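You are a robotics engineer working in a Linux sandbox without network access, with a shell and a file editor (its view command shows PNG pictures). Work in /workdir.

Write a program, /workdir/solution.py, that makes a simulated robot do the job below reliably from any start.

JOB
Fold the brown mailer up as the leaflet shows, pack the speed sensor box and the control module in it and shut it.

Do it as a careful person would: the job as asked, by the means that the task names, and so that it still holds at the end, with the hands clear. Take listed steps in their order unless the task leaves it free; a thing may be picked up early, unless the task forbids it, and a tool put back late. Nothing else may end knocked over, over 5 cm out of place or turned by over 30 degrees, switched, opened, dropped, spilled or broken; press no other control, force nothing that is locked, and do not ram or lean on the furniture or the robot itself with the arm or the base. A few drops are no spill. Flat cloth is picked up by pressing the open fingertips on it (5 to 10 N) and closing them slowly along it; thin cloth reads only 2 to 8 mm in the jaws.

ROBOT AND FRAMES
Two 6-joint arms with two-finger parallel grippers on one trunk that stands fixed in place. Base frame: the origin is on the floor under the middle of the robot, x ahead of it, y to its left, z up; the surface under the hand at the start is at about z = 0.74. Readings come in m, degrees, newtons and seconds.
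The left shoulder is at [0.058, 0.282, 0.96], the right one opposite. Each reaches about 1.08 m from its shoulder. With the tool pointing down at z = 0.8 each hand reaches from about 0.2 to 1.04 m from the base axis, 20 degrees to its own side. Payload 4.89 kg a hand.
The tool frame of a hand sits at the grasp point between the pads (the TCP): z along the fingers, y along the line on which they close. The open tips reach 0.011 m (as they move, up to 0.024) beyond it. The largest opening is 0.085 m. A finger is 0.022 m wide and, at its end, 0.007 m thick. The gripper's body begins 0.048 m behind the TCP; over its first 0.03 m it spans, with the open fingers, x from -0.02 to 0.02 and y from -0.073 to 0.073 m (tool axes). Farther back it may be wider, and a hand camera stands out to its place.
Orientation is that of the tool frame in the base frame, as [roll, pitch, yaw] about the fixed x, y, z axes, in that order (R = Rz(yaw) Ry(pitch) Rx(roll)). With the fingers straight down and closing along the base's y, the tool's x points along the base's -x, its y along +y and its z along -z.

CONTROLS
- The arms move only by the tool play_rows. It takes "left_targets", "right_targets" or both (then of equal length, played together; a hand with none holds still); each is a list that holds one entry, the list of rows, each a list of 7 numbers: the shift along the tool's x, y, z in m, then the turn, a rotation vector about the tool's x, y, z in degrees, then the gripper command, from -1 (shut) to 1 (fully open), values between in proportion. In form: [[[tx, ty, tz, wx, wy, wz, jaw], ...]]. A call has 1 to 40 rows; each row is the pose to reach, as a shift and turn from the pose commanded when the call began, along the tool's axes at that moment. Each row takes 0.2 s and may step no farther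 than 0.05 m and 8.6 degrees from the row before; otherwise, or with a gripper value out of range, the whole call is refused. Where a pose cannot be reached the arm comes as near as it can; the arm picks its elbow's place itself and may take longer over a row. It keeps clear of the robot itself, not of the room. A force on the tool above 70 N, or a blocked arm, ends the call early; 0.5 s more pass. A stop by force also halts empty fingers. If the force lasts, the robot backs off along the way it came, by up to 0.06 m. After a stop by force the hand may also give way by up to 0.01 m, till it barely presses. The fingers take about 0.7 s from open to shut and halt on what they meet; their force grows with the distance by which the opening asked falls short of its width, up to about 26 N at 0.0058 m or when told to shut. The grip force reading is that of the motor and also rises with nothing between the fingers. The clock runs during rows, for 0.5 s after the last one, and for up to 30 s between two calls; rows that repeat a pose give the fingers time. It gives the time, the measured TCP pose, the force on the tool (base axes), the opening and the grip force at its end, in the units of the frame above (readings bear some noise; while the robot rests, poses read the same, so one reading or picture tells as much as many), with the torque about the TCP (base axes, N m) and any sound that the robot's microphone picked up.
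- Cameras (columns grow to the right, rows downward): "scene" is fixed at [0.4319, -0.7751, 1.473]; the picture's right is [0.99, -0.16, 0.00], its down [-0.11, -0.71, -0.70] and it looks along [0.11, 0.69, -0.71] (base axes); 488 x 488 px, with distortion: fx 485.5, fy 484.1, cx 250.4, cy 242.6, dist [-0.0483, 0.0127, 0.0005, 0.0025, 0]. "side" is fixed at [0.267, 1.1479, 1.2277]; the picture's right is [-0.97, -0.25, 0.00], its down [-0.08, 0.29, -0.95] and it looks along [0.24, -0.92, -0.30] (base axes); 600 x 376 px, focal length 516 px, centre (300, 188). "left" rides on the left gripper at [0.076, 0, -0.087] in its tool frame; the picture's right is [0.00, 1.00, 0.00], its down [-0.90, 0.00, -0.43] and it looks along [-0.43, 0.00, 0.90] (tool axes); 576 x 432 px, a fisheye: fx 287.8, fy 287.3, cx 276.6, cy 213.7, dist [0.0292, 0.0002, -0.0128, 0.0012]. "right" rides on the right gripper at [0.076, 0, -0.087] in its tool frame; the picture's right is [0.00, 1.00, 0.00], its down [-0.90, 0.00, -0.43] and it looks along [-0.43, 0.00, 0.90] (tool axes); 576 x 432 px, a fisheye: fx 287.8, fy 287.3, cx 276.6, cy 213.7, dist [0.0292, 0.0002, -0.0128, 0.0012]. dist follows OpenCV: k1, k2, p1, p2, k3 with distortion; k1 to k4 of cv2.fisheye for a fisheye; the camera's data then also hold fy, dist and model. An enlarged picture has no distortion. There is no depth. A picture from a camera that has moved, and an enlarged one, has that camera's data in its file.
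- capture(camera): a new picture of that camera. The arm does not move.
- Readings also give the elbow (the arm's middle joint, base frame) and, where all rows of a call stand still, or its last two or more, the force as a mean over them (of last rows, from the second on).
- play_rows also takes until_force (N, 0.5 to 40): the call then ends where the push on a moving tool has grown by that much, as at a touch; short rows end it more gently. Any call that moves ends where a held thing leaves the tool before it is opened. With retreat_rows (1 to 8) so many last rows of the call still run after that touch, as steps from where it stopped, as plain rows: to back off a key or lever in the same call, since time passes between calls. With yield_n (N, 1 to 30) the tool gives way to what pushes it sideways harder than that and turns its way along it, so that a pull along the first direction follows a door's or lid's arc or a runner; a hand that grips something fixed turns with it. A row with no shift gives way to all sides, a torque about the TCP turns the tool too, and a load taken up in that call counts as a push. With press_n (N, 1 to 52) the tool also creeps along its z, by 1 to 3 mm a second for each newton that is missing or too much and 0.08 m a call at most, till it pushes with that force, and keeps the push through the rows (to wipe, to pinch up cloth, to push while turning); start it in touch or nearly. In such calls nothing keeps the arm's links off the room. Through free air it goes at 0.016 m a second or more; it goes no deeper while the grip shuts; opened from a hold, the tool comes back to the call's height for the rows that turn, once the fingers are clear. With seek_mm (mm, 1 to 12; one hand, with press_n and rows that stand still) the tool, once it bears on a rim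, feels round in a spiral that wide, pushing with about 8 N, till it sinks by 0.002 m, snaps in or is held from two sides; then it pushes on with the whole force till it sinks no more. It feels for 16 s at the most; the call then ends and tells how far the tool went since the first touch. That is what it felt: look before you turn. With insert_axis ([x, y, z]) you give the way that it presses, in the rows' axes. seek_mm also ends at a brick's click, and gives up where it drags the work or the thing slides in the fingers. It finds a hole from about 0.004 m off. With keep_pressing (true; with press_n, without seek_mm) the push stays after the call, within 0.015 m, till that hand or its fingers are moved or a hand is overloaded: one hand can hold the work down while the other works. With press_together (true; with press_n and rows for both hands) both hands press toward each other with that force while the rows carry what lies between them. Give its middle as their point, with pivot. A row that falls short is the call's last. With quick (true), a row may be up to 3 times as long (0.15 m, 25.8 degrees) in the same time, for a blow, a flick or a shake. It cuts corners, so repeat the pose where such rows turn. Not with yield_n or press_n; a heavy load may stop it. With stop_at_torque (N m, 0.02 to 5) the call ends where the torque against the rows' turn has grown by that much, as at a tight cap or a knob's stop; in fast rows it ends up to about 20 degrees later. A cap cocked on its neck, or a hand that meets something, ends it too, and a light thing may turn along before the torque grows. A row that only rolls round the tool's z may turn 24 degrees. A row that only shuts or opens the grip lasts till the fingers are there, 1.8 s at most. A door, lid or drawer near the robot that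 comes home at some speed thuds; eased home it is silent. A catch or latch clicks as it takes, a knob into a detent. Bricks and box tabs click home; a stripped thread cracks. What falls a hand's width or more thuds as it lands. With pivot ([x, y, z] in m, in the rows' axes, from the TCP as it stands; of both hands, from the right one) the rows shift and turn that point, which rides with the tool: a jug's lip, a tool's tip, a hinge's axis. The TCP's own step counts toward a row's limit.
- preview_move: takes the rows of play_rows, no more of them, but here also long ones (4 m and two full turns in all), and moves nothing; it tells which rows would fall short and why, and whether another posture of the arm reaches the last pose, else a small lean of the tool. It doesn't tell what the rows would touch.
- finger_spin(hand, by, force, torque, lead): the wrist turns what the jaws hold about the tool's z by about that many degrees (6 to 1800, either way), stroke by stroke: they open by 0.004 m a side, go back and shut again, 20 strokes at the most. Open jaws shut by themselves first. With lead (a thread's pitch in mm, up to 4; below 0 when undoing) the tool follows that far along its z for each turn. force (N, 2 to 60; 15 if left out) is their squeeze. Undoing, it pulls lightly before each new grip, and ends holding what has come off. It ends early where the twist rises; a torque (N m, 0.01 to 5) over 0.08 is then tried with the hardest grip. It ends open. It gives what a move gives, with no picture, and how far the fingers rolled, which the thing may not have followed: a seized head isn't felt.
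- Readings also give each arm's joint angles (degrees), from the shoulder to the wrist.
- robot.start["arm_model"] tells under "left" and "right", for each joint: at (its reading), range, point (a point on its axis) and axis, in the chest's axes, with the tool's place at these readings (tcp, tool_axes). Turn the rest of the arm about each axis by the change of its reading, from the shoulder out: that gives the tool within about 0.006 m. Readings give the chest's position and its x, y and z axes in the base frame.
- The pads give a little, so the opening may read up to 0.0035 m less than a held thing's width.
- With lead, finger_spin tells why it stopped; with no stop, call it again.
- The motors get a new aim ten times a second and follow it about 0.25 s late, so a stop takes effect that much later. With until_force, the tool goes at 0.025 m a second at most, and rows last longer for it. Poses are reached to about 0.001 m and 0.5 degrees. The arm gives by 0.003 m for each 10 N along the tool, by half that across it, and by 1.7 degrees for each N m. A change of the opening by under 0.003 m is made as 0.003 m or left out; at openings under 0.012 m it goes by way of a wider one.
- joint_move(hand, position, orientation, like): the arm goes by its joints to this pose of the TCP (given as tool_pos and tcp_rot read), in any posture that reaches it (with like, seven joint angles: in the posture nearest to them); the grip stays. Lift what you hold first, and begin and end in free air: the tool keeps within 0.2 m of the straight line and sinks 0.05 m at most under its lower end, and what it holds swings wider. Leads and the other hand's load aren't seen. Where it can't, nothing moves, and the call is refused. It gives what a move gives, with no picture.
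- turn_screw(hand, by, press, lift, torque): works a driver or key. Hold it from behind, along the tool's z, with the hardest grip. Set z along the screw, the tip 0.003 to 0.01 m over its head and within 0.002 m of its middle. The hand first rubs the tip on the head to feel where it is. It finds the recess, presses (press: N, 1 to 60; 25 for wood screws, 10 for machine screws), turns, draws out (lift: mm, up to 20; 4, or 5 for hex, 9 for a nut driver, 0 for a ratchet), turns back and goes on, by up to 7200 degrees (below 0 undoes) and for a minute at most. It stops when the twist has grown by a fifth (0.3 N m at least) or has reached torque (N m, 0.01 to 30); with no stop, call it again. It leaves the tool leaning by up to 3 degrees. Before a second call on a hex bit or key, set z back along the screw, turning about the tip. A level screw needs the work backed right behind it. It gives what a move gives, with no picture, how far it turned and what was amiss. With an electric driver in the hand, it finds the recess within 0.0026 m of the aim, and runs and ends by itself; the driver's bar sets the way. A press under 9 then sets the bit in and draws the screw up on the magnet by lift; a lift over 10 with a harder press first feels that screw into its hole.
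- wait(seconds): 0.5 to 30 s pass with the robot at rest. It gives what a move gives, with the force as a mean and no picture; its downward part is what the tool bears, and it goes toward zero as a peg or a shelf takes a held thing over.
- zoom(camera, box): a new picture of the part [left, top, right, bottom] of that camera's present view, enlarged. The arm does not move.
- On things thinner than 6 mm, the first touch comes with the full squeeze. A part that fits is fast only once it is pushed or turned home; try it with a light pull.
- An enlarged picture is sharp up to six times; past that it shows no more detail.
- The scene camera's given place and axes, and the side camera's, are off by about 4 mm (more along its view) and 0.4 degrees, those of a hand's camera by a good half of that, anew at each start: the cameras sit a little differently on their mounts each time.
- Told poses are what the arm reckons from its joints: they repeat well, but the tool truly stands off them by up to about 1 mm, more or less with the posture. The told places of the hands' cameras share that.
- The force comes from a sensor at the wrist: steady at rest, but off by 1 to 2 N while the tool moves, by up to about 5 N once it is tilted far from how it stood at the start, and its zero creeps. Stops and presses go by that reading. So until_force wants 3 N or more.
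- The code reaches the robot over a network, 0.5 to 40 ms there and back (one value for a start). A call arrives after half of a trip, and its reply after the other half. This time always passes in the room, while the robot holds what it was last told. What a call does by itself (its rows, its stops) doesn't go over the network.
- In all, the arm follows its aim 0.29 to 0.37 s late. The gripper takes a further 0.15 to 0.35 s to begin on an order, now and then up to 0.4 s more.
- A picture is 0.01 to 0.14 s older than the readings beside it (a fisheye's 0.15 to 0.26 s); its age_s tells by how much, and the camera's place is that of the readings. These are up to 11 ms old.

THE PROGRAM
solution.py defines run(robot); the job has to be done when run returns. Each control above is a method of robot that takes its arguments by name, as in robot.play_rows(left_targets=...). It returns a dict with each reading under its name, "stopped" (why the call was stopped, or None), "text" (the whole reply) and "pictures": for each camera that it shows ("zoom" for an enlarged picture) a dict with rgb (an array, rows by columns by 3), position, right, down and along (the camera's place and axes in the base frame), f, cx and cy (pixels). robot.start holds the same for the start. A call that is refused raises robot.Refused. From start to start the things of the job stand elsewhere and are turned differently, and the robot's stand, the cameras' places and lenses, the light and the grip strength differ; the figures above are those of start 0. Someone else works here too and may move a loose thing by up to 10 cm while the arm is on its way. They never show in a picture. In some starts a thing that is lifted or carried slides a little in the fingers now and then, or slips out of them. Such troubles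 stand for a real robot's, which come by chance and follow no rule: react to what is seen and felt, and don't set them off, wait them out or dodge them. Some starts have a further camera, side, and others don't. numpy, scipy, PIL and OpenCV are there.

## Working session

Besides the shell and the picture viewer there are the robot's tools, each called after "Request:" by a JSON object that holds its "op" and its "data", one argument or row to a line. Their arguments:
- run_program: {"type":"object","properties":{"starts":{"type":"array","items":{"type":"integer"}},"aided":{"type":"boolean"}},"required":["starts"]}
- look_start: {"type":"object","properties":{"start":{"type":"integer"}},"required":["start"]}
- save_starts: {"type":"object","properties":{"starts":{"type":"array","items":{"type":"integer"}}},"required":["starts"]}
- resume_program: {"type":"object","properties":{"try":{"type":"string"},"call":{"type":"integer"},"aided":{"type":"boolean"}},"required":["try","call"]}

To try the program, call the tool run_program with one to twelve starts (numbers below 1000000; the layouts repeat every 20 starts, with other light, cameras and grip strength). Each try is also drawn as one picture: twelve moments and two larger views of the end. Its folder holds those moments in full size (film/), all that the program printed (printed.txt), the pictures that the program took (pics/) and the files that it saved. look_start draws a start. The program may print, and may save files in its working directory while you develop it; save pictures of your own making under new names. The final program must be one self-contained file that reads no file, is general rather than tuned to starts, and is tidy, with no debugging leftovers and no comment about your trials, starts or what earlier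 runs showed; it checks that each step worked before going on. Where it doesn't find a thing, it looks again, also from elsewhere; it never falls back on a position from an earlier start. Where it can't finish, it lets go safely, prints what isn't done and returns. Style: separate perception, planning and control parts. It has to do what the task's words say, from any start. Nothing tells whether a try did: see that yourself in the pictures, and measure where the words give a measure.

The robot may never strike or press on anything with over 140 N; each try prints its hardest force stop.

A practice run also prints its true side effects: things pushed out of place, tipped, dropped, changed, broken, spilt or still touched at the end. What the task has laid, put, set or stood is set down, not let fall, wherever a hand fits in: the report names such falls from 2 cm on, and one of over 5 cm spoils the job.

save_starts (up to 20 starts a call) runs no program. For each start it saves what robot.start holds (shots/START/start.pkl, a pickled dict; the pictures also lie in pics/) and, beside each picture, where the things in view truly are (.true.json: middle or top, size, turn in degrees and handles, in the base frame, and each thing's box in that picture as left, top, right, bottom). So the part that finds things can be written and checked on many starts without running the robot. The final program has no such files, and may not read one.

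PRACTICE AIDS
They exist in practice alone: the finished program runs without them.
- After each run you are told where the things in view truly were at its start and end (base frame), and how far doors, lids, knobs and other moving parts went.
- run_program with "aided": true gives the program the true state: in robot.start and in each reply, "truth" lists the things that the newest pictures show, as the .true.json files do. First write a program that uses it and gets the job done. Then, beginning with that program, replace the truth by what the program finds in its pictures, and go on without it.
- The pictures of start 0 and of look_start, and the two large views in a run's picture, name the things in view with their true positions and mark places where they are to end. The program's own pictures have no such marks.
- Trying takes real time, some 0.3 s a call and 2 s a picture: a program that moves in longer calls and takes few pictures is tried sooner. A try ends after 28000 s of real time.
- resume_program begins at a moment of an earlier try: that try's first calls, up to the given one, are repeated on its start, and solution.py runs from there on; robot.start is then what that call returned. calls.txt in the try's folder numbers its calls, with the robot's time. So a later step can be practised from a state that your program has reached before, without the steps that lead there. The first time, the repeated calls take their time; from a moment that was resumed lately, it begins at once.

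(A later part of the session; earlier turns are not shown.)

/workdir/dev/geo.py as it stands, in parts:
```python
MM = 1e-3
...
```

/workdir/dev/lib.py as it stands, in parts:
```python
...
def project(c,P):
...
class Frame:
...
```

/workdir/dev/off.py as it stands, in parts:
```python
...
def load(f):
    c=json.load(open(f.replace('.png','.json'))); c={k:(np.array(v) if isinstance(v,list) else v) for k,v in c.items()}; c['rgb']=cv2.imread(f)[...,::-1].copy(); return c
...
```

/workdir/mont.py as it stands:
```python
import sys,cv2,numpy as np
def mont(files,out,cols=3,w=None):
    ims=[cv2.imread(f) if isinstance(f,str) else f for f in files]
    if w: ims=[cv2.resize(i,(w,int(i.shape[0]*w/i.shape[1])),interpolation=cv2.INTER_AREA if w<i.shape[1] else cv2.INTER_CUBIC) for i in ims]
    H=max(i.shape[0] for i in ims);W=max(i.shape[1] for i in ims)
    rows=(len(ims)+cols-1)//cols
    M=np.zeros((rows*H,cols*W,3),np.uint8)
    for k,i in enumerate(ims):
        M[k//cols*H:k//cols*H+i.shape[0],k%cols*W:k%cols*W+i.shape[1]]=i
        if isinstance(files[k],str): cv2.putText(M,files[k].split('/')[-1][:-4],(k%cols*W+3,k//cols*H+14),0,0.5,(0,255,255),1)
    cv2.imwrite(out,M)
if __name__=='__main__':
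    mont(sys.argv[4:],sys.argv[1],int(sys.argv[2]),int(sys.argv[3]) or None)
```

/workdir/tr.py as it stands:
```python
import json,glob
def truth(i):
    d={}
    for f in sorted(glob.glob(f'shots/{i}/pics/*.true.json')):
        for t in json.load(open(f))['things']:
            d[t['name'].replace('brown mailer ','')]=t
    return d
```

```bash
cd /workdir && for r in 021 022; do echo "=== $r"; tail -22 runs/${r}_start0/solution.py; cat runs/${r}_start0/printed.txt | cut -c1-220; done; for r in 025 026 033 034 035; do echo "=== $r"; cat runs/${r}_start0/printed.txt | cut -c1-200; done
```

```text
=== 021
    def refit(s):
        m=s.T['brown mailer']; s.M=Frame([m['centre'][0],m['centre'][1],.74],m['yaw'])
    def real(s,h): return s.M.inv(s.pose(h)[0])/MM
    def pry(s,h,name,L,along,cam,top,sq,log=(),at=(0,0,30),cams=('side',)):
        P=lambda a,q: pry(name,L-q,along,cam,a); out=crease({},name)[1]
        s.fl(**{h:shifted(P(0,-8),dz=30)}); s.mv(**{h:[shifted(P(0,-8),dz=5)]},step=12); s.mv(**{h:[shifted(P(0,-8),dz=-3)]},step=2)
        dz=(s.real(h)-P(0,-8)[0])[2]; f=s.F(h)
        s.mv(**{h:[shifted(P(0,-8),dz=dz-2.5),shifted(P(0,4),dz=dz-2.5)]},step=2)
        de=(s.real(h)-P(0,0)[0])@out; print('probe',round(dz,1),f,round(de,1),s.F(h))
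        Q=lambda a: shifted(P(a,sq),*(de*out+UP*(dz-2.5*max(0,1-a/5))))
        s.mv(**{h:[Q(0)]}); print(s.F(h))
        pa=0
        for b in(*log,top):
            s.mv(**{h:[Q(a) for a in steps(pa,b,5)[1:]]}); pa=b; s.peek(b,h,at=at,size=400,cams=cams)
        s.mv(**{h:[shifted(Q(top),*(out*k+UP*k*.3)) for k in(5,10,20,30)]}); s.peek('rel',h,at=at,size=400,cams=cams)
def run(robot):
    g=X(robot); g.M=Frame([.411,.009,.74],-91)
    g.unhold('left'); g.hold('left',hold_on_lid(),depth=10)
    g.pry('right','tuck',53.7,0,180,55,5,(20,35),at=(0,150,30),cams=('side','scene'))
    g.unhold('left'); g.fl(right=(A(230,0,150),attitude(0,0,-90),0)); g.hold('left',hold_on_outer(),depth=10)
    g.pry('right','Rtop',64.7,-27,-90,65,5,(20,40),at=(150,0,30),cams=('scene',))
    g.unhold('left'); g.fl(left=(A(-200,0,200),attitude(0,0,-90),0));g.peek('',cams=('scene',),at=(150,0,30))
hold left [-4.5 -3.8 28. ]
probe -0.1 [ 0.2 -0.6  3.4] -1.7 [-1.8  5.1  2.3]
[-2.4 10.8  0.6]
20 [-2.7  8.9 -0.8] tuckflap=20.1 | [0.411, 0.009, 0.742] -92.0 0
35 [-1.2  8.   0.8] tuckflap=33.7 | [0.411, 0.009, 0.742] -92.0 0
55 [0.5 5.8 1.9] tuckflap=51.8 | [0.411, 0.009, 0.742] -92.0 0
rel [ 0.  -0.8  0.3] tuckflap=22.1 | [0.411, 0.009, 0.742] -92.0 0
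hold left [-2.  -5.  23.7]
probe -0.2 [ 0.6 -0.5  6.6] -1.7 [ 9.9 -1.9  7.4]
[15.4 -0.2  8. ]
20 [11.2  0.6  2.3] Rinner=10.8 Rwalltop=9.6 | [0.411, 0.009, 0.742] -92.0 0
40 [8.7 0.4 5. ] Rinner=27.9 Rwalltop=14.1 | [0.411, 0.009, 0.742] -92.0 0
65 [3.2 1.  2.9] Rinner=57.1 Rwalltop=12.4 | [0.411, 0.009, 0.742] -92.0 0
rel [-0.4 -0.6 -0.1] Rinner=24.6 | [0.411, 0.009, 0.742] -92.0 0
  Rinner=24.6 | [0.411, 0.009, 0.742] -92.0 0
=== 022
        s.T={}
        for c in cams: s.zoom_at(c,s.M(0,0,.02),.45)
        P=[];Q=[]
        for k,q in(('brown mailer',(0,0)),('left outer wall',(-88,0)),('right outer wall',(88,0)),('back wall',(0,51.5)),('front wall',(0,-51.5))):
            if k in s.T: P.append(s.T[k].get('pivot',s.T[k]['centre'])[:2]); Q.append(q)
        P=np.array(P)@[1,1j]; Q=np.array(Q)*MM@[1,1j]; r=((P-P.mean())*np.conj(Q-Q.mean())).sum(); r/=abs(r); o=P.mean()-r*Q.mean()
        s.M=Frame([o.real,o.imag,.74],np.degrees(np.angle(r))); print('frame',s.M.o,round(s.M.yaw,1))
    def park(s,h):
        k=1 if h=='right' else -1
        return (A(260*k,-40,200),attitude(0,0,-90),0)
def run(robot):
    g=X(robot); g.M=Frame([.411,.009,.74],-91); g.refit()
    g.fl(left=g.park('left')); g.hold('right',mirror(hold_on_outer(),-1),depth=12)
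    g.pry('left','Ltop',64.7,-27,-90,65,5.5,(),at=(-150,0,30),cams=('side',))
    g.unhold('right'); g.fl(right=g.park('right'))
    g.hold('left',hold_on_flap(),depth=10)
    path=back_path(160); q=path[0][0]
    g.fl(right=shifted(q,dv=15,dz=25),z=120); g.mv(right=[shifted(q,dv=12)],step=5)
    for lo,hi in((-1,40),(40,90),(90,118),(118,140),(140,161)):
        g.mv(right=[p for p,a in path if lo<a['back']<=hi],step=15); g.peek(hi,'right',cams=('side','scene'),size=400)
    g.mv(right=[p for p,a in path[::-1] if a['back']>=118]); q=g.here('right'); g.mv(right=[(q[0]+A(0,70,10),attitude(0,35,-90),0)]);
    g.peek('end','right',cams=('side','scene'),size=400)
frame [0.4106 0.0094 0.74  ] -91.6
hold right [-0.2 -3.5 25.7]
probe -0.4 [ 0.1 -0.2  8.7] -0.9 [-9.6 -0.7  8.3]
[-15.5  -0.3   8.8]
65 [-3.3  1.2  3.5] Linner=56.2 Lwalltop=11.8 | [0.411, 0.009, 0.742] -92.0 0
rel [ 0.5 -0.8  0.6] Linner=24.5 | [0.411, 0.009, 0.742] -92.0 0
hold left [-0.8 -3.8 37.7]
40 [1.2 2.9 0.2] back=26.6 Linner=24.5 lid=22.5 tuckflap=38.9 | [0.411, 0.009, 0.742] -92.0 0
90 [0.9 2.3 2.4] back=65.2 Linner=24.5 lid=35.3 tuckflap=36.8 | [0.411, 0.009, 0.742] -92.0 0
118 [ 1.3 -2.2 22.9] back=16.7 Linner=24.5 Llidwing=-5.5 lid=141.3 Rlidwing=-5.6 tuckflap=23.4 | [0.411, 0.009, 0.741] -92.0 0
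140 [ 3.1 -9.8 23.9] back=42.0 Linner=24.5 Llidwing=-16.1 lid=144.6 Rlidwing=-16.2 tuckflap=21.9 | [0.411, 0.009, 0.741] -92.0 0
161 [ 1.4 10.6 31.1] back=43.9 Linner=24.5 Llidwing=-22.7 lid=146.5 Rlidwing=-22.9 tuckflap=13.3 | [0.411, 0.009, 0.741] -92.0 0
end [1.4 0.6 0.8] back=15.0 Linner=24.5 Llidwing=-14.2 lid=98.7 Rlidwing=-14.3 tuckflap=17.3 | [0.413, 0.009, 0.742] -91.0 0
=== 025
frame [0.4114 0.0094 0.74  ] -91.6
hold left [-3.2 -2.3 32.7]
lift [-1.2  2.8  1.8] back=106.2 lid=11.6 tuckflap=34.6 | [0.413, 0.012, 0.741] -89.0 0
frame [0.4126 0.0114 0.74  ] -88.4
hold left [-2.2 -4.8 54.6]
cmd 150 got 145.25 [ 0.3 -9.5  9.7] back=49.9 front=146.0 lid=3.1 Rfrontear=-24.5 | [0.413, 0.011, 0.741] -88.0 0
cmd 165 got 160.5 [ -0.2 -12.3   8.9] back=49.4 front=158.4 lid=3.0 Rfrontear=-68.9 | [0.415, 0.01, 0.741] -87.0 0
frame [0.4137 0.0108 0.74  ] -87.4
front done  back=49.3 front=85.3 Lfrontear=-33.0 Linner=24.4 lid=3.0 tuckflap=30.7 | [0.414, 0.011, 0.741] -87.0 0
hold left [ 0.6 -4.3 42.1]
cmd 150 got 142.0 [ 0.9  9.9 13.6] back=142.1 front=85.2 lid=3.1 Rbackear=-9.1 | [0.414, 0.011, 0.742] -87.0 0
cmd 165 got 151.75 [ 4.7 19.9 17.6] back=148.7 front=84.4 lid=2.9 Rbackear=-26.0 | [0.408, 0.009, 0.742] -89.0 0
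cmd 174 got 156.25 [ 5.3 17.7 26.8] back=153.0 front=78.5 lid=-2.1 Rbackear=-40.4 | [0.408, 0.009, 0.741] -89.0 0
cmd 178 got 160.5 [ 5.4 12.8 30.1] back=156.8 front=78.5 lid=-9.2 Rbackear=-56.1 | [0.408, 0.009, 0.741] -89.0 0
frame [0.4087 0.009  0.74  ] -89.0
end  Lbackear=-28.9 Lfrontear=-33.0 Linner=24.4 Lwalltop=1.1 Rbackear=-28.9 Rfrontear=-32.9 Rinner=24.6 | [0.409, 0.009, 0.741] -89.0 0
=== 026
frame [0.4087 0.009  0.74  ] -89.0
pinch [-0.1 -0.3 -0.8] 0.0029
ear 45 [-2.1  1.9 -0.2] back=93.8 front=89.9 Rbackear=35.9 Rfrontear=-32.9 | [0.409, 0.01, 0.742] -89.0 0
ear 100 [-0.8 -0.7 -0.3] back=92.0 front=89.7 Rbackear=91.8 Rfrontear=-32.9 | [0.41, 0.011, 0.742] -89.0 0
ear 200 [-1.2 -2.  -0.2] back=77.6 front=89.6 Rbackear=154.6 Rfrontear=-32.9 | [0.41, 0.011, 0.742] -88.0 0
rel [-2.4 -0.5 -0.5] back=77.2 front=89.7 Rbackear=80.1 Rfrontear=-32.9 | [0.41, 0.01, 0.742] -89.0 0
ear 45 [-0.4 -2.5  0.2] back=77.3 front=89.7 Rbackear=80.1 Rfrontear=37.4 | [0.41, 0.011, 0.742] -88.0 0
ear 100 [ 0.8 -1.4 -0.5] back=77.3 front=89.7 Rbackear=80.1 Rfrontear=93.3 | [0.41, 0.011, 0.742] -88.0 0
ear 200 [ 0.2  0.5 -1. ] back=77.3 front=89.7 Rbackear=80.1 Rfrontear=159.0 | [0.41, 0.01, 0.742] -89.0 0
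rel [-1.1 -1.  -0.5] back=77.4 front=89.7 Rbackear=80.1 Rfrontear=82.3 | [0.41, 0.01, 0.742] -89.0 0
frame [0.41   0.0103 0.74  ] -88.7
pinch [-1.  -0.4  0.3] 0.0029
ear 45 [-1.   0.9 -0.9] back=92.7 front=90.0 Lbackear=35.5 Lfrontear=-32.9 | [0.41, 0.01, 0.742] -88.0 0
ear 100 [-2.2  0.5 -0.7] back=92.3 front=89.8 Lbackear=92.5 Lfrontear=-32.9 | [0.411, 0.009, 0.742] -89.0 0
ear 200 [-2.3 -0.  -1.1] back=77.4 front=89.6 Lbackear=156.0 Lfrontear=-32.9 | [0.411, 0.009, 0.742] -89.0 0
rel [-0.1 -0.1 -1.4] back=77.0 front=89.7 Lbackear=81.0 Lfrontear=-32.9 | [0.411, 0.01, 0.742] -89.0 0
ear 45 [-0.9 -1.7 -0.6] back=77.1 front=89.6 Lbackear=81.0 Lfrontear=37.9 | [0.411, 0.009, 0.742] -89.0 0
ear 100 [-2.  -0.5  0.4] back=77.1 front=89.6 Lbackear=81.0 Lfrontear=95.0 | [0.411, 0.009, 0.742] -89.0 0
ear 200 [-1.4  1.2  0.4] back=77.1 front=89.7 Lbackear=81.0 Lfrontear=158.6 | [0.411, 0.01, 0.742] -88.0 0
rel [-0.9  0.4 -0.5] back=77.1 front=89.7 Lbackear=81.0 Lfrontear=82.2 | [0.411, 0.01, 0.742] -89.0 0
frame [0.4108 0.01   0.74  ] -88.7
end  back=77.2 front=89.7 Lbackear=81.0 Lfrontear=82.2 Rbackear=80.1 Rfrontear=82.3 Rinner=24.5 | [0.411, 0.01, 0.742] -89.0 0
=== 033
frame [0.4112 0.01   0.74  ] -88.7
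frame [0.411 0.01  0.74 ] -88.7
pinch [-0.3 -0.5 -0.6] 0.0029
rolled w=0.0192 [-3.5 -0.4  0.3] front=89.7 Rbackear=90.0 Rfrontear=90.0 Rinner=138.0 Router=90.4 Rwalltop=16.7 | [0.411, 0.009, 0.742] -89.0 0
ridge w=0.0141 [-5.1 -1.7 20.6] back=88.6 front=89.5 Rbackear=89.4 Rfrontear=89.4 Rinner=105.4 Router=89.6 Rwalltop=69.8 | [0.412, 0.009, 0.742] -89.0 0
NOTE heard: click
press w=0.0097 [-2.5  1.6 36.8] back=89.2 front=89.6 Rbackear=89.4 Rfrontear=89.4 Rinner=88.6 Router=89.6 Rwalltop=91.9 | [0.411, 0.011, 0.742] -88.0 0
rel w=0.0304 [-1.2 -1.3 -1.2] front=90.6 Rbackear=89.4 Rfrontear=89.4 Rinner=86.9 Router=89.5 Rwalltop=92.4 | [0.411, 0.01, 0.742] -89.0 1
frame [0.411 0.01  0.74 ] -88.7
end  Lbackear=89.4 Lfrontear=89.4 Linner=85.8 Louter=89.6 Lwalltop=93.5 Rbackear=89.4 Rfrontear=89.4 Rinner=86.9 Router=89.5 Rwalltop=92.4 | [0.411, 0.01, 0.741] -89.0 0
=== 034
frame [0.411 0.01  0.74 ] -88.7
pinch [ 0.4  0.2 -1.1] 0.0029
bent [-2.2 -2.   2. ] lid=-80.0 tuckflap=30.4 | [0.41, 0.01, 0.742] -88.0 0
rel [-3.1 -0.8 -0.5]  | [0.41, 0.01, 0.742] -89.0 0
frame [0.4097 0.0097 0.74  ] -89.0
speed sensor box [0.1, 0.046, 0.018] [-270.   71.    9.] 139.02897806892082
grip 0.0452 16.1
in [-0.2 -0.2 -0.7] 0.0452
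control module [0.089, 0.05, 0.018] [396. 100.   9.] 26.02897806892082
grip 0.05 19.9
in [-0.  -1.2  0. ] 0.05
end  Lbackear=89.4 Lfrontear=89.4 Linner=85.9 Louter=89.5 Lwalltop=93.4 Rbackear=89.4 Rfrontear=89.4 Rinner=86.9 Router=89.5 Rwalltop=92.4 | [0.41, 0.01, 0.741] -89.0 0
=== 035
frame [0.4097 0.0097 0.74  ] -89.0
pinch 0.0029 0.0448 [ 0.7  0.2 -0.9] Llidwing=0.1 lid=-40.4 Rlidwing=0.1 tuckflap=30.4 | [0.41, 0.01, 0.741] -89.0 0
90 0.0032 0.0448 [ 0.6  1.7 -0.1] Llidwing=1.1 lid=-40.8 Rlidwing=87.3 tuckflap=30.4 | [0.408, 0.011, 0.742] -90.0 0
150 0.0032 0.0167 [2.1 0.9 0.6] Llidwing=0.5 lid=-40.7 Rlidwing=151.2 tuckflap=30.4 | [0.409, 0.011, 0.742] -89.0 0
sq 0.0029 0.0068 [ 0.5 -2.8  0.3] Llidwing=0.3 lid=-41.7 Rlidwing=172.0 tuckflap=30.4 | [0.412, 0.009, 0.743] -89.0 1
90 0.0445 0.0068 [-1.4  0.1 -2.3] Llidwing=90.3 lid=-43.0 Rlidwing=172.0 tuckflap=30.4 | [0.414, 0.009, 0.744] -88.0 2
150 0.016 0.0068 [-3.5  0.9 -2.6] Llidwing=154.6 lid=-42.7 Rlidwing=172.0 tuckflap=30.4 | [0.414, 0.009, 0.744] -88.0 2
sq 0.0072 0.0068 [-0.7 -2.3 -1.7] Llidwing=172.0 lid=-43.7 Rlidwing=172.0 tuckflap=30.4 | [0.417, 0.014, 0.745] -90.0 3
rel 0.0072 0.0435 [-1.4  0.4  0.9] Llidwing=172.0 lid=-41.1 Rlidwing=103.5 tuckflap=30.4 | [0.413, 0.019, 0.745] -92.0 2
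tuck 0.0097 0.0 [-2.6  5.1  5.5] Llidwing=172.0 lid=-36.1 Rlidwing=103.5 tuckflap=115.6 | [0.414, 0.02, 0.742] -95.0 1
rel 0.0076 0.0 [-1.1  0.8  0.5] Llidwing=172.0 lid=-41.3 Rlidwing=103.5 tuckflap=59.0 | [0.412, 0.021, 0.745] -93.0 2
rel 0.0441 0.0 [ 1.1 -0.9 -2.3] Llidwing=103.7 lid=-37.7 Rlidwing=103.5 tuckflap=59.0 | [0.411, 0.018, 0.741] -93.0 0
frame [0.4109 0.018  0.74  ] -93.3
hold left [-0.4 -1.6 19.7]
30 60 [-0.6 -1.2 19.5] 0.0804 [-0.5  1.7  1.4] Llidwing=103.4 lid=27.6 Rlidwing=103.4 tuckflap=59.0 | [0.41, 0.018, 0.741] -93.0 0
46 88 [-0.7 -1.  19.1] 0.0488 [-1.1 -1.4  1.9] Llidwing=103.3 lid=45.5 Rlidwing=103.3 tuckflap=86.9 | [0.41, 0.018, 0.741] -93.0 0
53 114 [-0.6 -1.   2.6] 0.0395 [-1.5 -2.5  3. ] Llidwing=103.3 lid=52.2 Rlidwing=103.3 tuckflap=110.7 | [0.412, 0.017, 0.741] -93.0 0
67 107 [-0.3 -0.4 -0.1] 0.0348 [-1.  -0.1  1.7] Llidwing=103.3 lid=65.2 Rlidwing=103.3 tuckflap=105.6 | [0.412, 0.018, 0.741] -93.0 0
73 102 [-0.4 -0.9  2.1] 0.0456 [-1.6  0.1  1.1] Llidwing=103.3 lid=71.1 Rlidwing=103.3 tuckflap=103.3 | [0.408, 0.017, 0.741] -94.0 0
92 90 [ 0.3 -0.3  1.7] 0.0496 [-0.8  2.2  4.2] Llidwing=103.3 lid=91.4 Rlidwing=103.2 tuckflap=88.2 | [0.405, 0.016, 0.741] -96.0 0
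press [ 0.3 -0.5  1.5] 0.0503 [ 0.2  1.  12.7] Llidwing=103.3 lid=91.4 Rlidwing=103.2 tuckflap=88.2 | [0.405, 0.016, 0.741] -96.0 0
rel [ 0.1 -0.2  1.2] 0.0488 [-1.2 -1.  -0.2] Llidwing=103.3 lid=91.4 Rlidwing=103.2 tuckflap=88.2 | [0.405, 0.016, 0.741] -96.0 0
SHORT left 7.0 1.2
end [-0.1 -0.1  0.9] 0.0 [-0.5 -0.2  0.5] Llidwing=103.3 lid=91.4 Rlidwing=103.2 | [0.405, 0.016, 0.741] -96.0 0
```

```bash
cd /workdir && python3 -c "
from tr import truth
import pickle,numpy as np
for i in range(20):
    d=truth(i); s=pickle.load(open(f'shots/{i}/start.pkl','rb'))
    m=d.get('brown mailer'); a=d.get('speed sensor box'); b=d.get('control module')
    f=lambda t: (t['centre'][:2],t['yaw']) if t else None
    oth=[(k,t.get('centre')) for k,t in d.items() if 'now' not in t and k not in('brown mailer','speed sensor box','control module','inside')]
    print(i,f(m),f(a),f(b),list(s['pictures']),np.round(s['left_tool_pos'],2),np.round(s['right_tool_pos'],2),np.round(s['chest position'],3) if 'chest position' in s else [k for k in s if 'chest' in k],oth)
print(s.keys())
"
```

```text
0 ([0.51, 0.011], -92.0) ([0.476, 0.281], -130.0) ([0.516, -0.385], 117.0) ['scene', 'right', 'left', 'side'] [0.62 0.28 1.01] [ 0.57 -0.34  1.07] [-0.    0.    0.96] []
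1 ([0.597, 0.066], 69.0) ([0.629, 0.432], 139.0) ([0.696, -0.218], -72.0) ['scene', 'right', 'left', 'side'] [0.69 0.41 1.05] [ 0.54 -0.15  1.02] [ 0.   -0.    0.96] []
2 ([0.551, 0.082], 150.0) ([0.615, 0.394], 89.0) ([0.435, -0.354], 71.0) ['scene', 'right', 'left', 'side'] [0.57 0.31 1.03] [ 0.53 -0.18  1.01] [0.   0.   0.96] []
3 ([0.479, -0.133], -9.0) ([0.424, 0.299], 138.0) ([0.499, -0.314], 153.0) ['scene', 'right', 'left', 'side'] [0.53 0.18 1.02] [ 0.62 -0.48  1.03] [0.   0.   0.96] [('crew four box', [0.99, -0.5, 0.82])]
4 ([0.524, -0.084], -150.0) ([0.597, 0.191], 110.0) ([0.527, -0.456], -96.0) ['scene', 'right', 'left', 'side'] [0.53 0.17 1.02] [ 0.58 -0.34  1.04] [ 0.   -0.    0.96] []
5 ([0.429, 0.009], -116.0) ([0.436, 0.241], -30.0) ([0.611, -0.333], -122.0) ['scene', 'right', 'left', 'side'] [0.54 0.16 1.03] [ 0.68 -0.39  1.03] [0.   0.   0.96] [('leaflet', [0.869, 0.042, 0.873]), ('crew four box', [0.99, -0.55, 0.82])]
6 ([0.637, -0.007], -25.0) ([0.683, 0.387], -98.0) ([0.752, -0.339], 81.0) ['scene', 'right', 'left', 'side'] [0.62 0.25 1.05] [ 0.68 -0.32  0.99] [-0.    0.    0.96] []
7 ([0.623, 0.028], -163.0) ([0.555, 0.264], -94.0) ([0.524, -0.341], -13.0) ['scene', 'right', 'left', 'side'] [0.66 0.22 1.05] [ 0.56 -0.22  1.06] [ 0.   -0.    0.96] []
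8 ([0.519, 0.062], -67.0) ([0.444, 0.295], 28.0) ([0.417, -0.267], -73.0) ['scene', 'right', 'left', 'side'] [0.7  0.34 1.04] [ 0.52 -0.2   1.04] [-0.   -0.    0.96] [('leaflet', [0.919, 0.15, 0.873])]
9 ([0.55, 0.042], -129.0) ([0.412, 0.322], -169.0) ([0.455, -0.3], 27.0) ['scene', 'right', 'left', 'side'] [0.62 0.26 1.07] [ 0.56 -0.23  1.02] [-0.   -0.    0.96] []
10 ([0.49, -0.031], -115.0) ([0.45, 0.228], -75.0) ([0.402, -0.289], -38.0) ['scene', 'right', 'left', 'side'] [0.59 0.15 1.03] [ 0.68 -0.38  1.05] [0.   0.   0.96] [('leaflet', [0.89, 0.04, 0.873]), ('crew four box', [0.94, -0.55, 0.82])]
11 ([0.4, 0.029], 143.0) ([0.449, 0.4], 177.0) ([0.39, -0.314], -175.0) ['scene', 'right', 'left', 'side'] [0.53 0.3  1.03] [ 0.64 -0.19  1.08] [-0.    0.    0.96] [('leaflet', [0.808, 0.071, 0.873])]
12 ([0.504, 0.015], 37.0) ([0.523, 0.305], -62.0) ([0.434, -0.23], 99.0) ['scene', 'right', 'left', 'side'] [0.71 0.36 1.  ] [ 0.65 -0.19  1.03] [-0.   -0.    0.96] [('leaflet', [0.937, 0.033, 0.873])]
13 ([0.589, 0.038], -163.0) ([0.514, 0.411], -72.0) ([0.567, -0.241], -47.0) ['scene', 'right', 'left', 'side'] [0.54 0.35 1.08] [ 0.54 -0.14  1.04] [0.   0.   0.96] []
14 ([0.483, -0.047], 1.0) ([0.44, 0.324], 142.0) ([0.497, -0.255], 48.0) ['scene', 'right', 'left', 'side'] [0.51 0.22 1.04] [ 0.53 -0.28  1.02] [-0.   -0.    0.96] []
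15 ([0.585, 0.058], -135.0) ([0.565, 0.294], -162.0) ([0.488, -0.354], 166.0) ['scene', 'right', 'left', 'side'] [0.71 0.29 1.  ] [ 0.63 -0.21  1.01] [-0.   -0.    0.96] []
16 ([0.574, -0.046], 50.0) ([0.57, 0.24], 31.0) ([0.63, -0.322], 115.0) ['scene', 'right', 'left', 'side'] [0.53 0.19 1.  ] [ 0.67 -0.31  1.03] [ 0.   -0.    0.96] []
17 ([0.665, 0.01], 59.0) ([0.668, 0.228], -56.0) ([0.639, -0.448], 168.0) ['scene', 'right', 'left', 'side'] [0.64 0.28 1.07] [ 0.62 -0.37  1.01] [-0.   -0.    0.96] []
18 ([0.6, 0.026], 56.0) ([0.706, 0.351], -49.0) ([0.483, -0.299], 88.0) ['scene', 'right', 'left', 'side'] [0.58 0.24 1.07] [ 0.69 -0.29  1.01] [-0.    0.    0.96] []
19 ([0.712, 0.092], 36.0) ([0.584, 0.477], -84.0) ([0.69, -0.211], -147.0) ['scene', 'right', 'left', 'side'] [0.53 0.33 1.04] [ 0.55 -0.08  1.03] [ 0.   -0.    0.96] []
dict_keys(['stopped', 'text', 't', 'left_tool_pos', 'left_tcp_rot', 'left_wrist_force', 'left_ft_torque', 'left_gripper_width', 'left_gripper_force', 'left_joint angles', 'left_elbow', 'right_tool_pos', 'right_tcp_rot', 'right_wrist_force', 'right_ft_torque', 'right_gripper_width', 'right_gripper_force', 'right_joint angles', 'right_elbow', 'chest position', 'chest axes', 'pictures', 'arm_model'])
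```

```bash
cd /workdir && python3 mont.py v/a.png 4 480 shots/3/pics/000_{scene,side,left,right}.png shots/11/pics/000_{scene,side,left,right}.png shots/19/pics/000_{scene,side,left,right}.png
```

```text
(no output)
```

View /workdir/v/a.png

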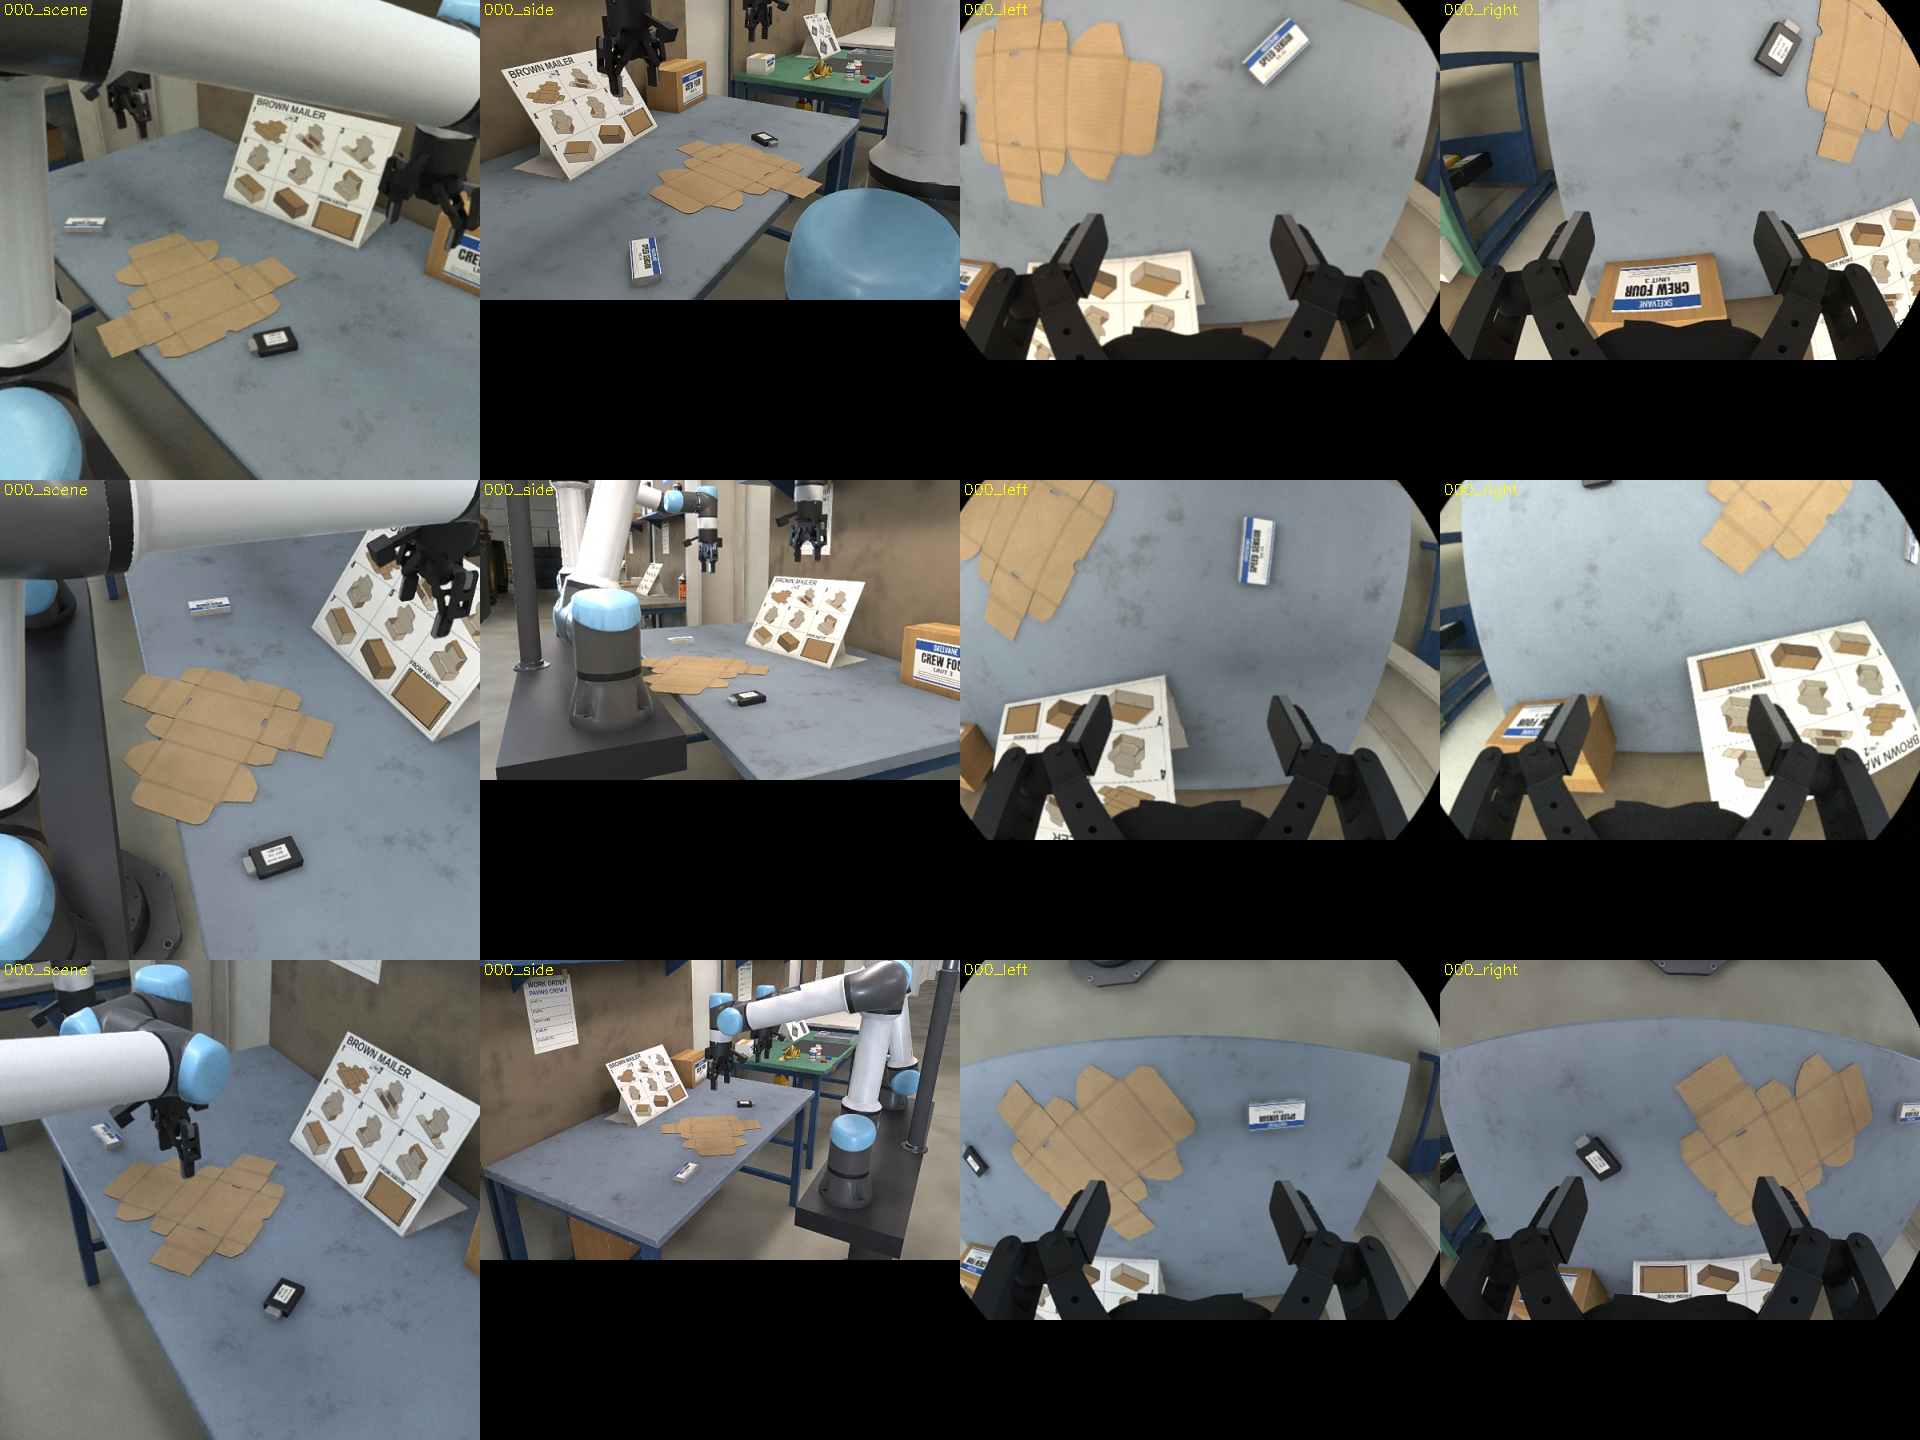

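```bash
cd /workdir
cat > dev/t2.py <<'E'
from off import *
exec(open('/workdir/dev/geo.py').read())
sys.path.insert(0,'/workdir'); import os; os.chdir('/workdir')
from tr import truth
for i in range(20):
    d=truth(i); m=d['brown mailer']; M=Frame([*m['centre'][:2],.743],m['yaw'])
    o=f"{i:2d} {m['foot_top_z']} {m['size']} {d['speed sensor box']['size']} {d['control module']['size']}"
    for h in('left','right'):
        c=load(f'shots/{i}/pics/000_{h}.png'); im=cv2.blur(c['rgb'].astype(np.float32),(3,3))
        def samp(P):
            px=project(c,np.array(P)).round().astype(int); ok=(px[:,0]>20)&(px[:,0]<550)&(px[:,1]>0)&(px[:,1]<250); px=px[ok]
            return np.median(im[px[:,1],px[:,0]],0) if len(px)>3 else np.full(3,np.nan)
        card=samp([M(u*MM,v*MM,0) for u in range(-70,71,10) for v in range(-90,240,10)])
        tab=np.median(im[:250,60:500].reshape(-1,3),0)
        fl=samp([(x,y,.74) for x in(.2,.22,.24) for y in np.arange(-.3,.3,.02)])
        t=lambda a:np.log(a[0]/a[2])
        o+=f" | {tab.round()} {card.round()} {t(tab):.2f} {t(card)-t(tab):.2f} {t(fl)-t(tab):.2f}"
    print(o)
E
cd dev && python3 t2.py
```

```text
 0 [0.74, 0.743] [0.176, 0.103, 0.003] [0.1, 0.046, 0.018] [0.089, 0.05, 0.018] | [152. 148. 139.] [211. 163. 114.] 0.09 0.52 nan | [168. 168. 164.] [222. 178. 128.] 0.02 0.53 nan
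 1 [0.74, 0.743] [0.176, 0.103, 0.003] [0.1, 0.046, 0.018] [0.089, 0.05, 0.018] | [131. 139. 138.] [182. 153. 110.] -0.05 0.55 nan | [137. 135. 117.] [172. 139.  98.] 0.16 0.41 nan
 2 [0.74, 0.743] [0.176, 0.103, 0.003] [0.1, 0.046, 0.018] [0.089, 0.05, 0.018] | [145. 153. 150.] [187. 159. 123.] -0.03 0.46 nan | [136. 141. 150.] [163. 143. 118.] -0.10 0.43 nan
 3 [0.74, 0.743] [0.176, 0.103, 0.003] [0.1, 0.046, 0.018] [0.089, 0.05, 0.018] | [154. 157. 142.] [214. 173. 124.] 0.08 0.47 nan | [158. 162. 162.] [216. 176. 128.] -0.03 0.55 nan
 4 [0.74, 0.743] [0.176, 0.103, 0.003] [0.1, 0.046, 0.018] [0.089, 0.05, 0.018] | [126. 134. 132.] [172. 146. 109.] -0.04 0.50 nan | [170. 171. 161.] [201. 172. 125.] 0.05 0.42 nan
 5 [0.74, 0.743] [0.176, 0.103, 0.003] [0.1, 0.046, 0.018] [0.089, 0.05, 0.018] | [125. 132. 123.] [160. 139. 106.] 0.02 0.40 nan | [128. 140. 148.] [174. 150. 115.] -0.15 0.56 nan
 6 [0.74, 0.743] [0.176, 0.103, 0.003] [0.1, 0.046, 0.018] [0.089, 0.05, 0.018] | [139. 141. 133.] [177. 149. 110.] 0.05 0.43 nan | [156. 165. 169.] [198. 166. 123.] -0.08 0.55 nan
 7 [0.74, 0.743] [0.176, 0.103, 0.003] [0.1, 0.046, 0.018] [0.089, 0.05, 0.018] | [150. 153. 139.] [198. 161. 117.] 0.07 0.45 nan | [181. 173. 171.] [203. 167. 122.] 0.06 0.45 nan
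 8 [0.74, 0.743] [0.176, 0.103, 0.003] [0.1, 0.046, 0.018] [0.089, 0.05, 0.018] | [125. 133. 125.] [175. 147. 105.] -0.01 0.51 nan | [154. 153. 149.] [189. 155. 109.] 0.03 0.52 -0.03
 9 [0.74, 0.743] [0.176, 0.103, 0.003] [0.1, 0.046, 0.018] [0.089, 0.05, 0.018] | [141. 150. 148.] [181. 155. 120.] -0.05 0.45 nan | [157. 160. 163.] [188. 160. 123.] -0.04 0.46 nan
10 [0.74, 0.743] [0.176, 0.103, 0.003] [0.1, 0.046, 0.018] [0.089, 0.05, 0.018] | [171. 169. 151.] [215. 177. 127.] 0.12 0.40 nan | [159. 173. 175.] [204. 181. 141.] -0.10 0.46 nan
11 [0.74, 0.743] [0.176, 0.103, 0.003] [0.1, 0.046, 0.018] [0.089, 0.05, 0.018] | [132. 142. 143.] [195. 166. 123.] -0.08 0.55 nan | [179. 190. 191.] [231. 198. 146.] -0.07 0.53 nan
12 [0.74, 0.743] [0.176, 0.103, 0.003] [0.1, 0.046, 0.018] [0.089, 0.05, 0.018] | [164. 179. 186.] [235. 205. 159.] -0.13 0.52 nan | [166. 181. 179.] [214. 189. 143.] -0.08 0.48 nan
13 [0.74, 0.743] [0.176, 0.103, 0.003] [0.1, 0.046, 0.018] [0.089, 0.05, 0.018] | [112. 115. 108.] [153. 127.  90.] 0.04 0.49 nan | [164. 161. 135.] [189. 160. 114.] 0.19 0.32 nan
14 [0.74, 0.743] [0.176, 0.103, 0.003] [0.1, 0.046, 0.018] [0.089, 0.05, 0.018] | [147. 151. 143.] [192. 160. 124.] 0.03 0.40 nan | [153. 168. 177.] [188. 171. 138.] -0.15 0.46 nan
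15 [0.74, 0.743] [0.176, 0.103, 0.003] [0.1, 0.046, 0.018] [0.089, 0.05, 0.018] | [134. 146. 146.] [184. 159. 122.] -0.08 0.50 nan | [149. 156. 154.] [186. 158. 117.] -0.03 0.50 nan
16 [0.74, 0.743] [0.176, 0.103, 0.003] [0.1, 0.046, 0.018] [0.089, 0.05, 0.018] | [136. 144. 121.] [183. 155. 109.] 0.11 0.40 nan | [147. 145. 132.] [179. 145.  98.] 0.11 0.50 nan
17 [0.74, 0.743] [0.176, 0.103, 0.003] [0.1, 0.046, 0.018] [0.089, 0.05, 0.018] | [134. 138. 135.] [188. 154. 116.] -0.01 0.48 nan | [166. 170. 177.] [199. 164. 123.] -0.06 0.54 nan
18 [0.74, 0.743] [0.176, 0.103, 0.003] [0.1, 0.046, 0.018] [0.089, 0.05, 0.018] | [171. 177. 167.] [227. 193. 142.] 0.02 0.45 nan | [214. 213. 209.] [254. 217. 158.] 0.02 0.45 nan
19 [0.74, 0.743] [0.176, 0.103, 0.003] [0.1, 0.046, 0.018] [0.089, 0.05, 0.018] | [129. 130. 127.] [158. 138. 107.] 0.02 0.37 nan | [124. 125. 119.] [146. 124.  96.] 0.04 0.38 nan
```

View /workdir/runs/035_start0/film.png

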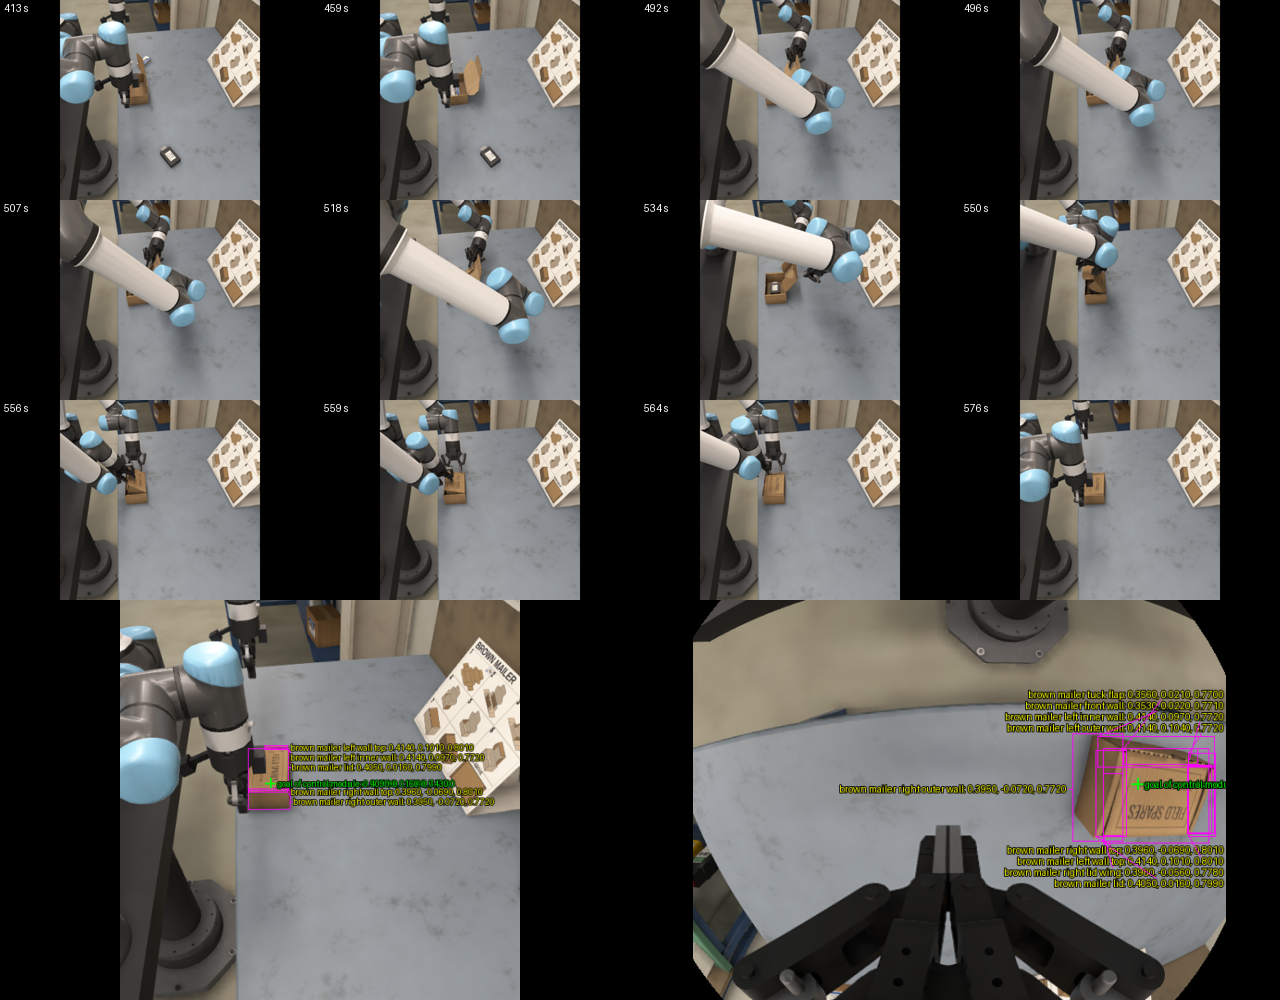

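```bash
cd /workdir && cat > dev/t2.py <<'E'
from off import *
exec(open('/workdir/dev/geo.py').read())
sys.path.insert(0,'/workdir'); import os; os.chdir('/workdir')
from tr import truth
from mont import mont
ims=[]
for i in range(20):
    d=truth(i); m=d['brown mailer']; M=Frame([*m['centre'][:2],.743],m['yaw'])
    o=f"{i:2d}"
    for h in('left','right'):
        c=load(f'shots/{i}/pics/000_{h}.png'); im=cv2.blur(c['rgb'].astype(np.float32),(3,3))
        T=np.log((im[...,0]+4)/(im[...,2]+4)); br=im.mean(2)
        v=T[:300][br[:300]>60]; hh,e=np.histogram(v,np.arange(-.6,.1,.02)); t0=e[hh.argmax()]+.01
        px=project(c,np.array([M(u*MM,v*MM,0) for u in range(-70,71,10) for v in range(-90,240,10)])).round().astype(int); ok=(px[:,0]>20)&(px[:,0]<550)&(px[:,1]>0)&(px[:,1]<250); px=px[ok]
        o+=f" | {t0:.2f} {np.median(im[np.abs(T-t0)<.02],0).round()} card {np.median(T[px[:,1],px[:,0]])-t0:.2f} {np.median(im[px[:,1],px[:,0]],0).round()}"
        if i in(0,6,13,17,18,19): ims.append(cv2.applyColorMap(np.clip((T-t0+.3)*220,0,255).astype(np.uint8),cv2.COLORMAP_JET)*(br>40)[...,None].astype(np.uint8))
    print(o)
mont(ims,'v/a.png',4,440)
E
cd dev && python3 t2.py
```

```text
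 0 | 0.01 [145. 143. 143.] card 0.59 [211. 163. 114.] | -0.03 [160. 162. 165.] card 0.57 [222. 178. 128.]
 1 | -0.09 [125. 135. 139.] card 0.58 [182. 153. 110.] | -0.05 [130. 134. 136.] card 0.59 [172. 139.  98.]
 2 | -0.17 [128. 141. 153.] card 0.58 [187. 159. 123.] | -0.25 [123. 138. 160.] card 0.57 [163. 143. 118.]
 3 | -0.03 [145. 150. 150.] card 0.57 [214. 173. 124.] | -0.05 [155. 160. 163.] card 0.56 [216. 176. 128.]
 4 | -0.11 [124. 133. 140.] card 0.55 [172. 146. 109.] | -0.09 [155. 168. 171.] card 0.55 [201. 172. 125.]
 5 | -0.17 [108. 120. 130.] card 0.58 [160. 139. 106.] | -0.19 [116. 129. 141.] card 0.59 [174. 150. 115.]
 6 | -0.11 [129. 138. 143.] card 0.58 [177. 149. 110.] | -0.09 [157. 166. 172.] card 0.56 [198. 166. 123.]
 7 | -0.05 [139. 143. 146.] card 0.56 [198. 161. 117.] | -0.07 [161. 169. 173.] card 0.56 [203. 167. 122.]
 8 | -0.09 [120. 129. 132.] card 0.58 [175. 147. 105.] | -0.03 [146. 151. 152.] card 0.57 [189. 155. 109.]
 9 | -0.17 [132. 145. 157.] card 0.56 [181. 155. 120.] | -0.15 [143. 154. 166.] card 0.56 [188. 160. 123.]
10 | -0.03 [155. 162. 161.] card 0.54 [215. 177. 127.] | -0.19 [146. 165. 177.] card 0.55 [204. 181. 141.]
11 | -0.11 [131. 141. 147.] card 0.56 [195. 166. 123.] | -0.11 [169. 184. 190.] card 0.56 [231. 198. 146.]
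12 | -0.15 [160. 175. 186.] card 0.53 [235. 205. 159.] | -0.15 [154. 173. 179.] card 0.55 [214. 189. 143.]
13 | -0.09 [106. 113. 117.] card 0.60 [153. 127.  90.] | -0.09 [145. 157. 160.] card 0.58 [189. 160. 114.]
14 | -0.13 [134. 143. 154.] card 0.55 [192. 160. 124.] | -0.25 [139. 161. 180.] card 0.55 [188. 171. 138.]
15 | -0.19 [122. 136. 148.] card 0.60 [184. 159. 122.] | -0.13 [138. 151. 157.] card 0.58 [186. 158. 117.]
16 | -0.09 [118. 129. 129.] card 0.59 [183. 155. 109.] | 0.01 [135. 140. 134.] card 0.58 [179. 145.  98.]
17 | -0.09 [130. 136. 144.] card 0.55 [188. 154. 116.] | -0.09 [162. 169. 178.] card 0.56 [199. 164. 123.]
18 | -0.07 [165. 176. 179.] card 0.52 [227. 193. 142.] | -0.01 [207. 210. 210.] card 0.47 [254. 217. 158.]
19 | 0.07 [132. 133. 123.] card 0.31 [158. 138. 107.] | -0.19 [113. 125. 138.] card 0.60 [146. 124.  96.]
```

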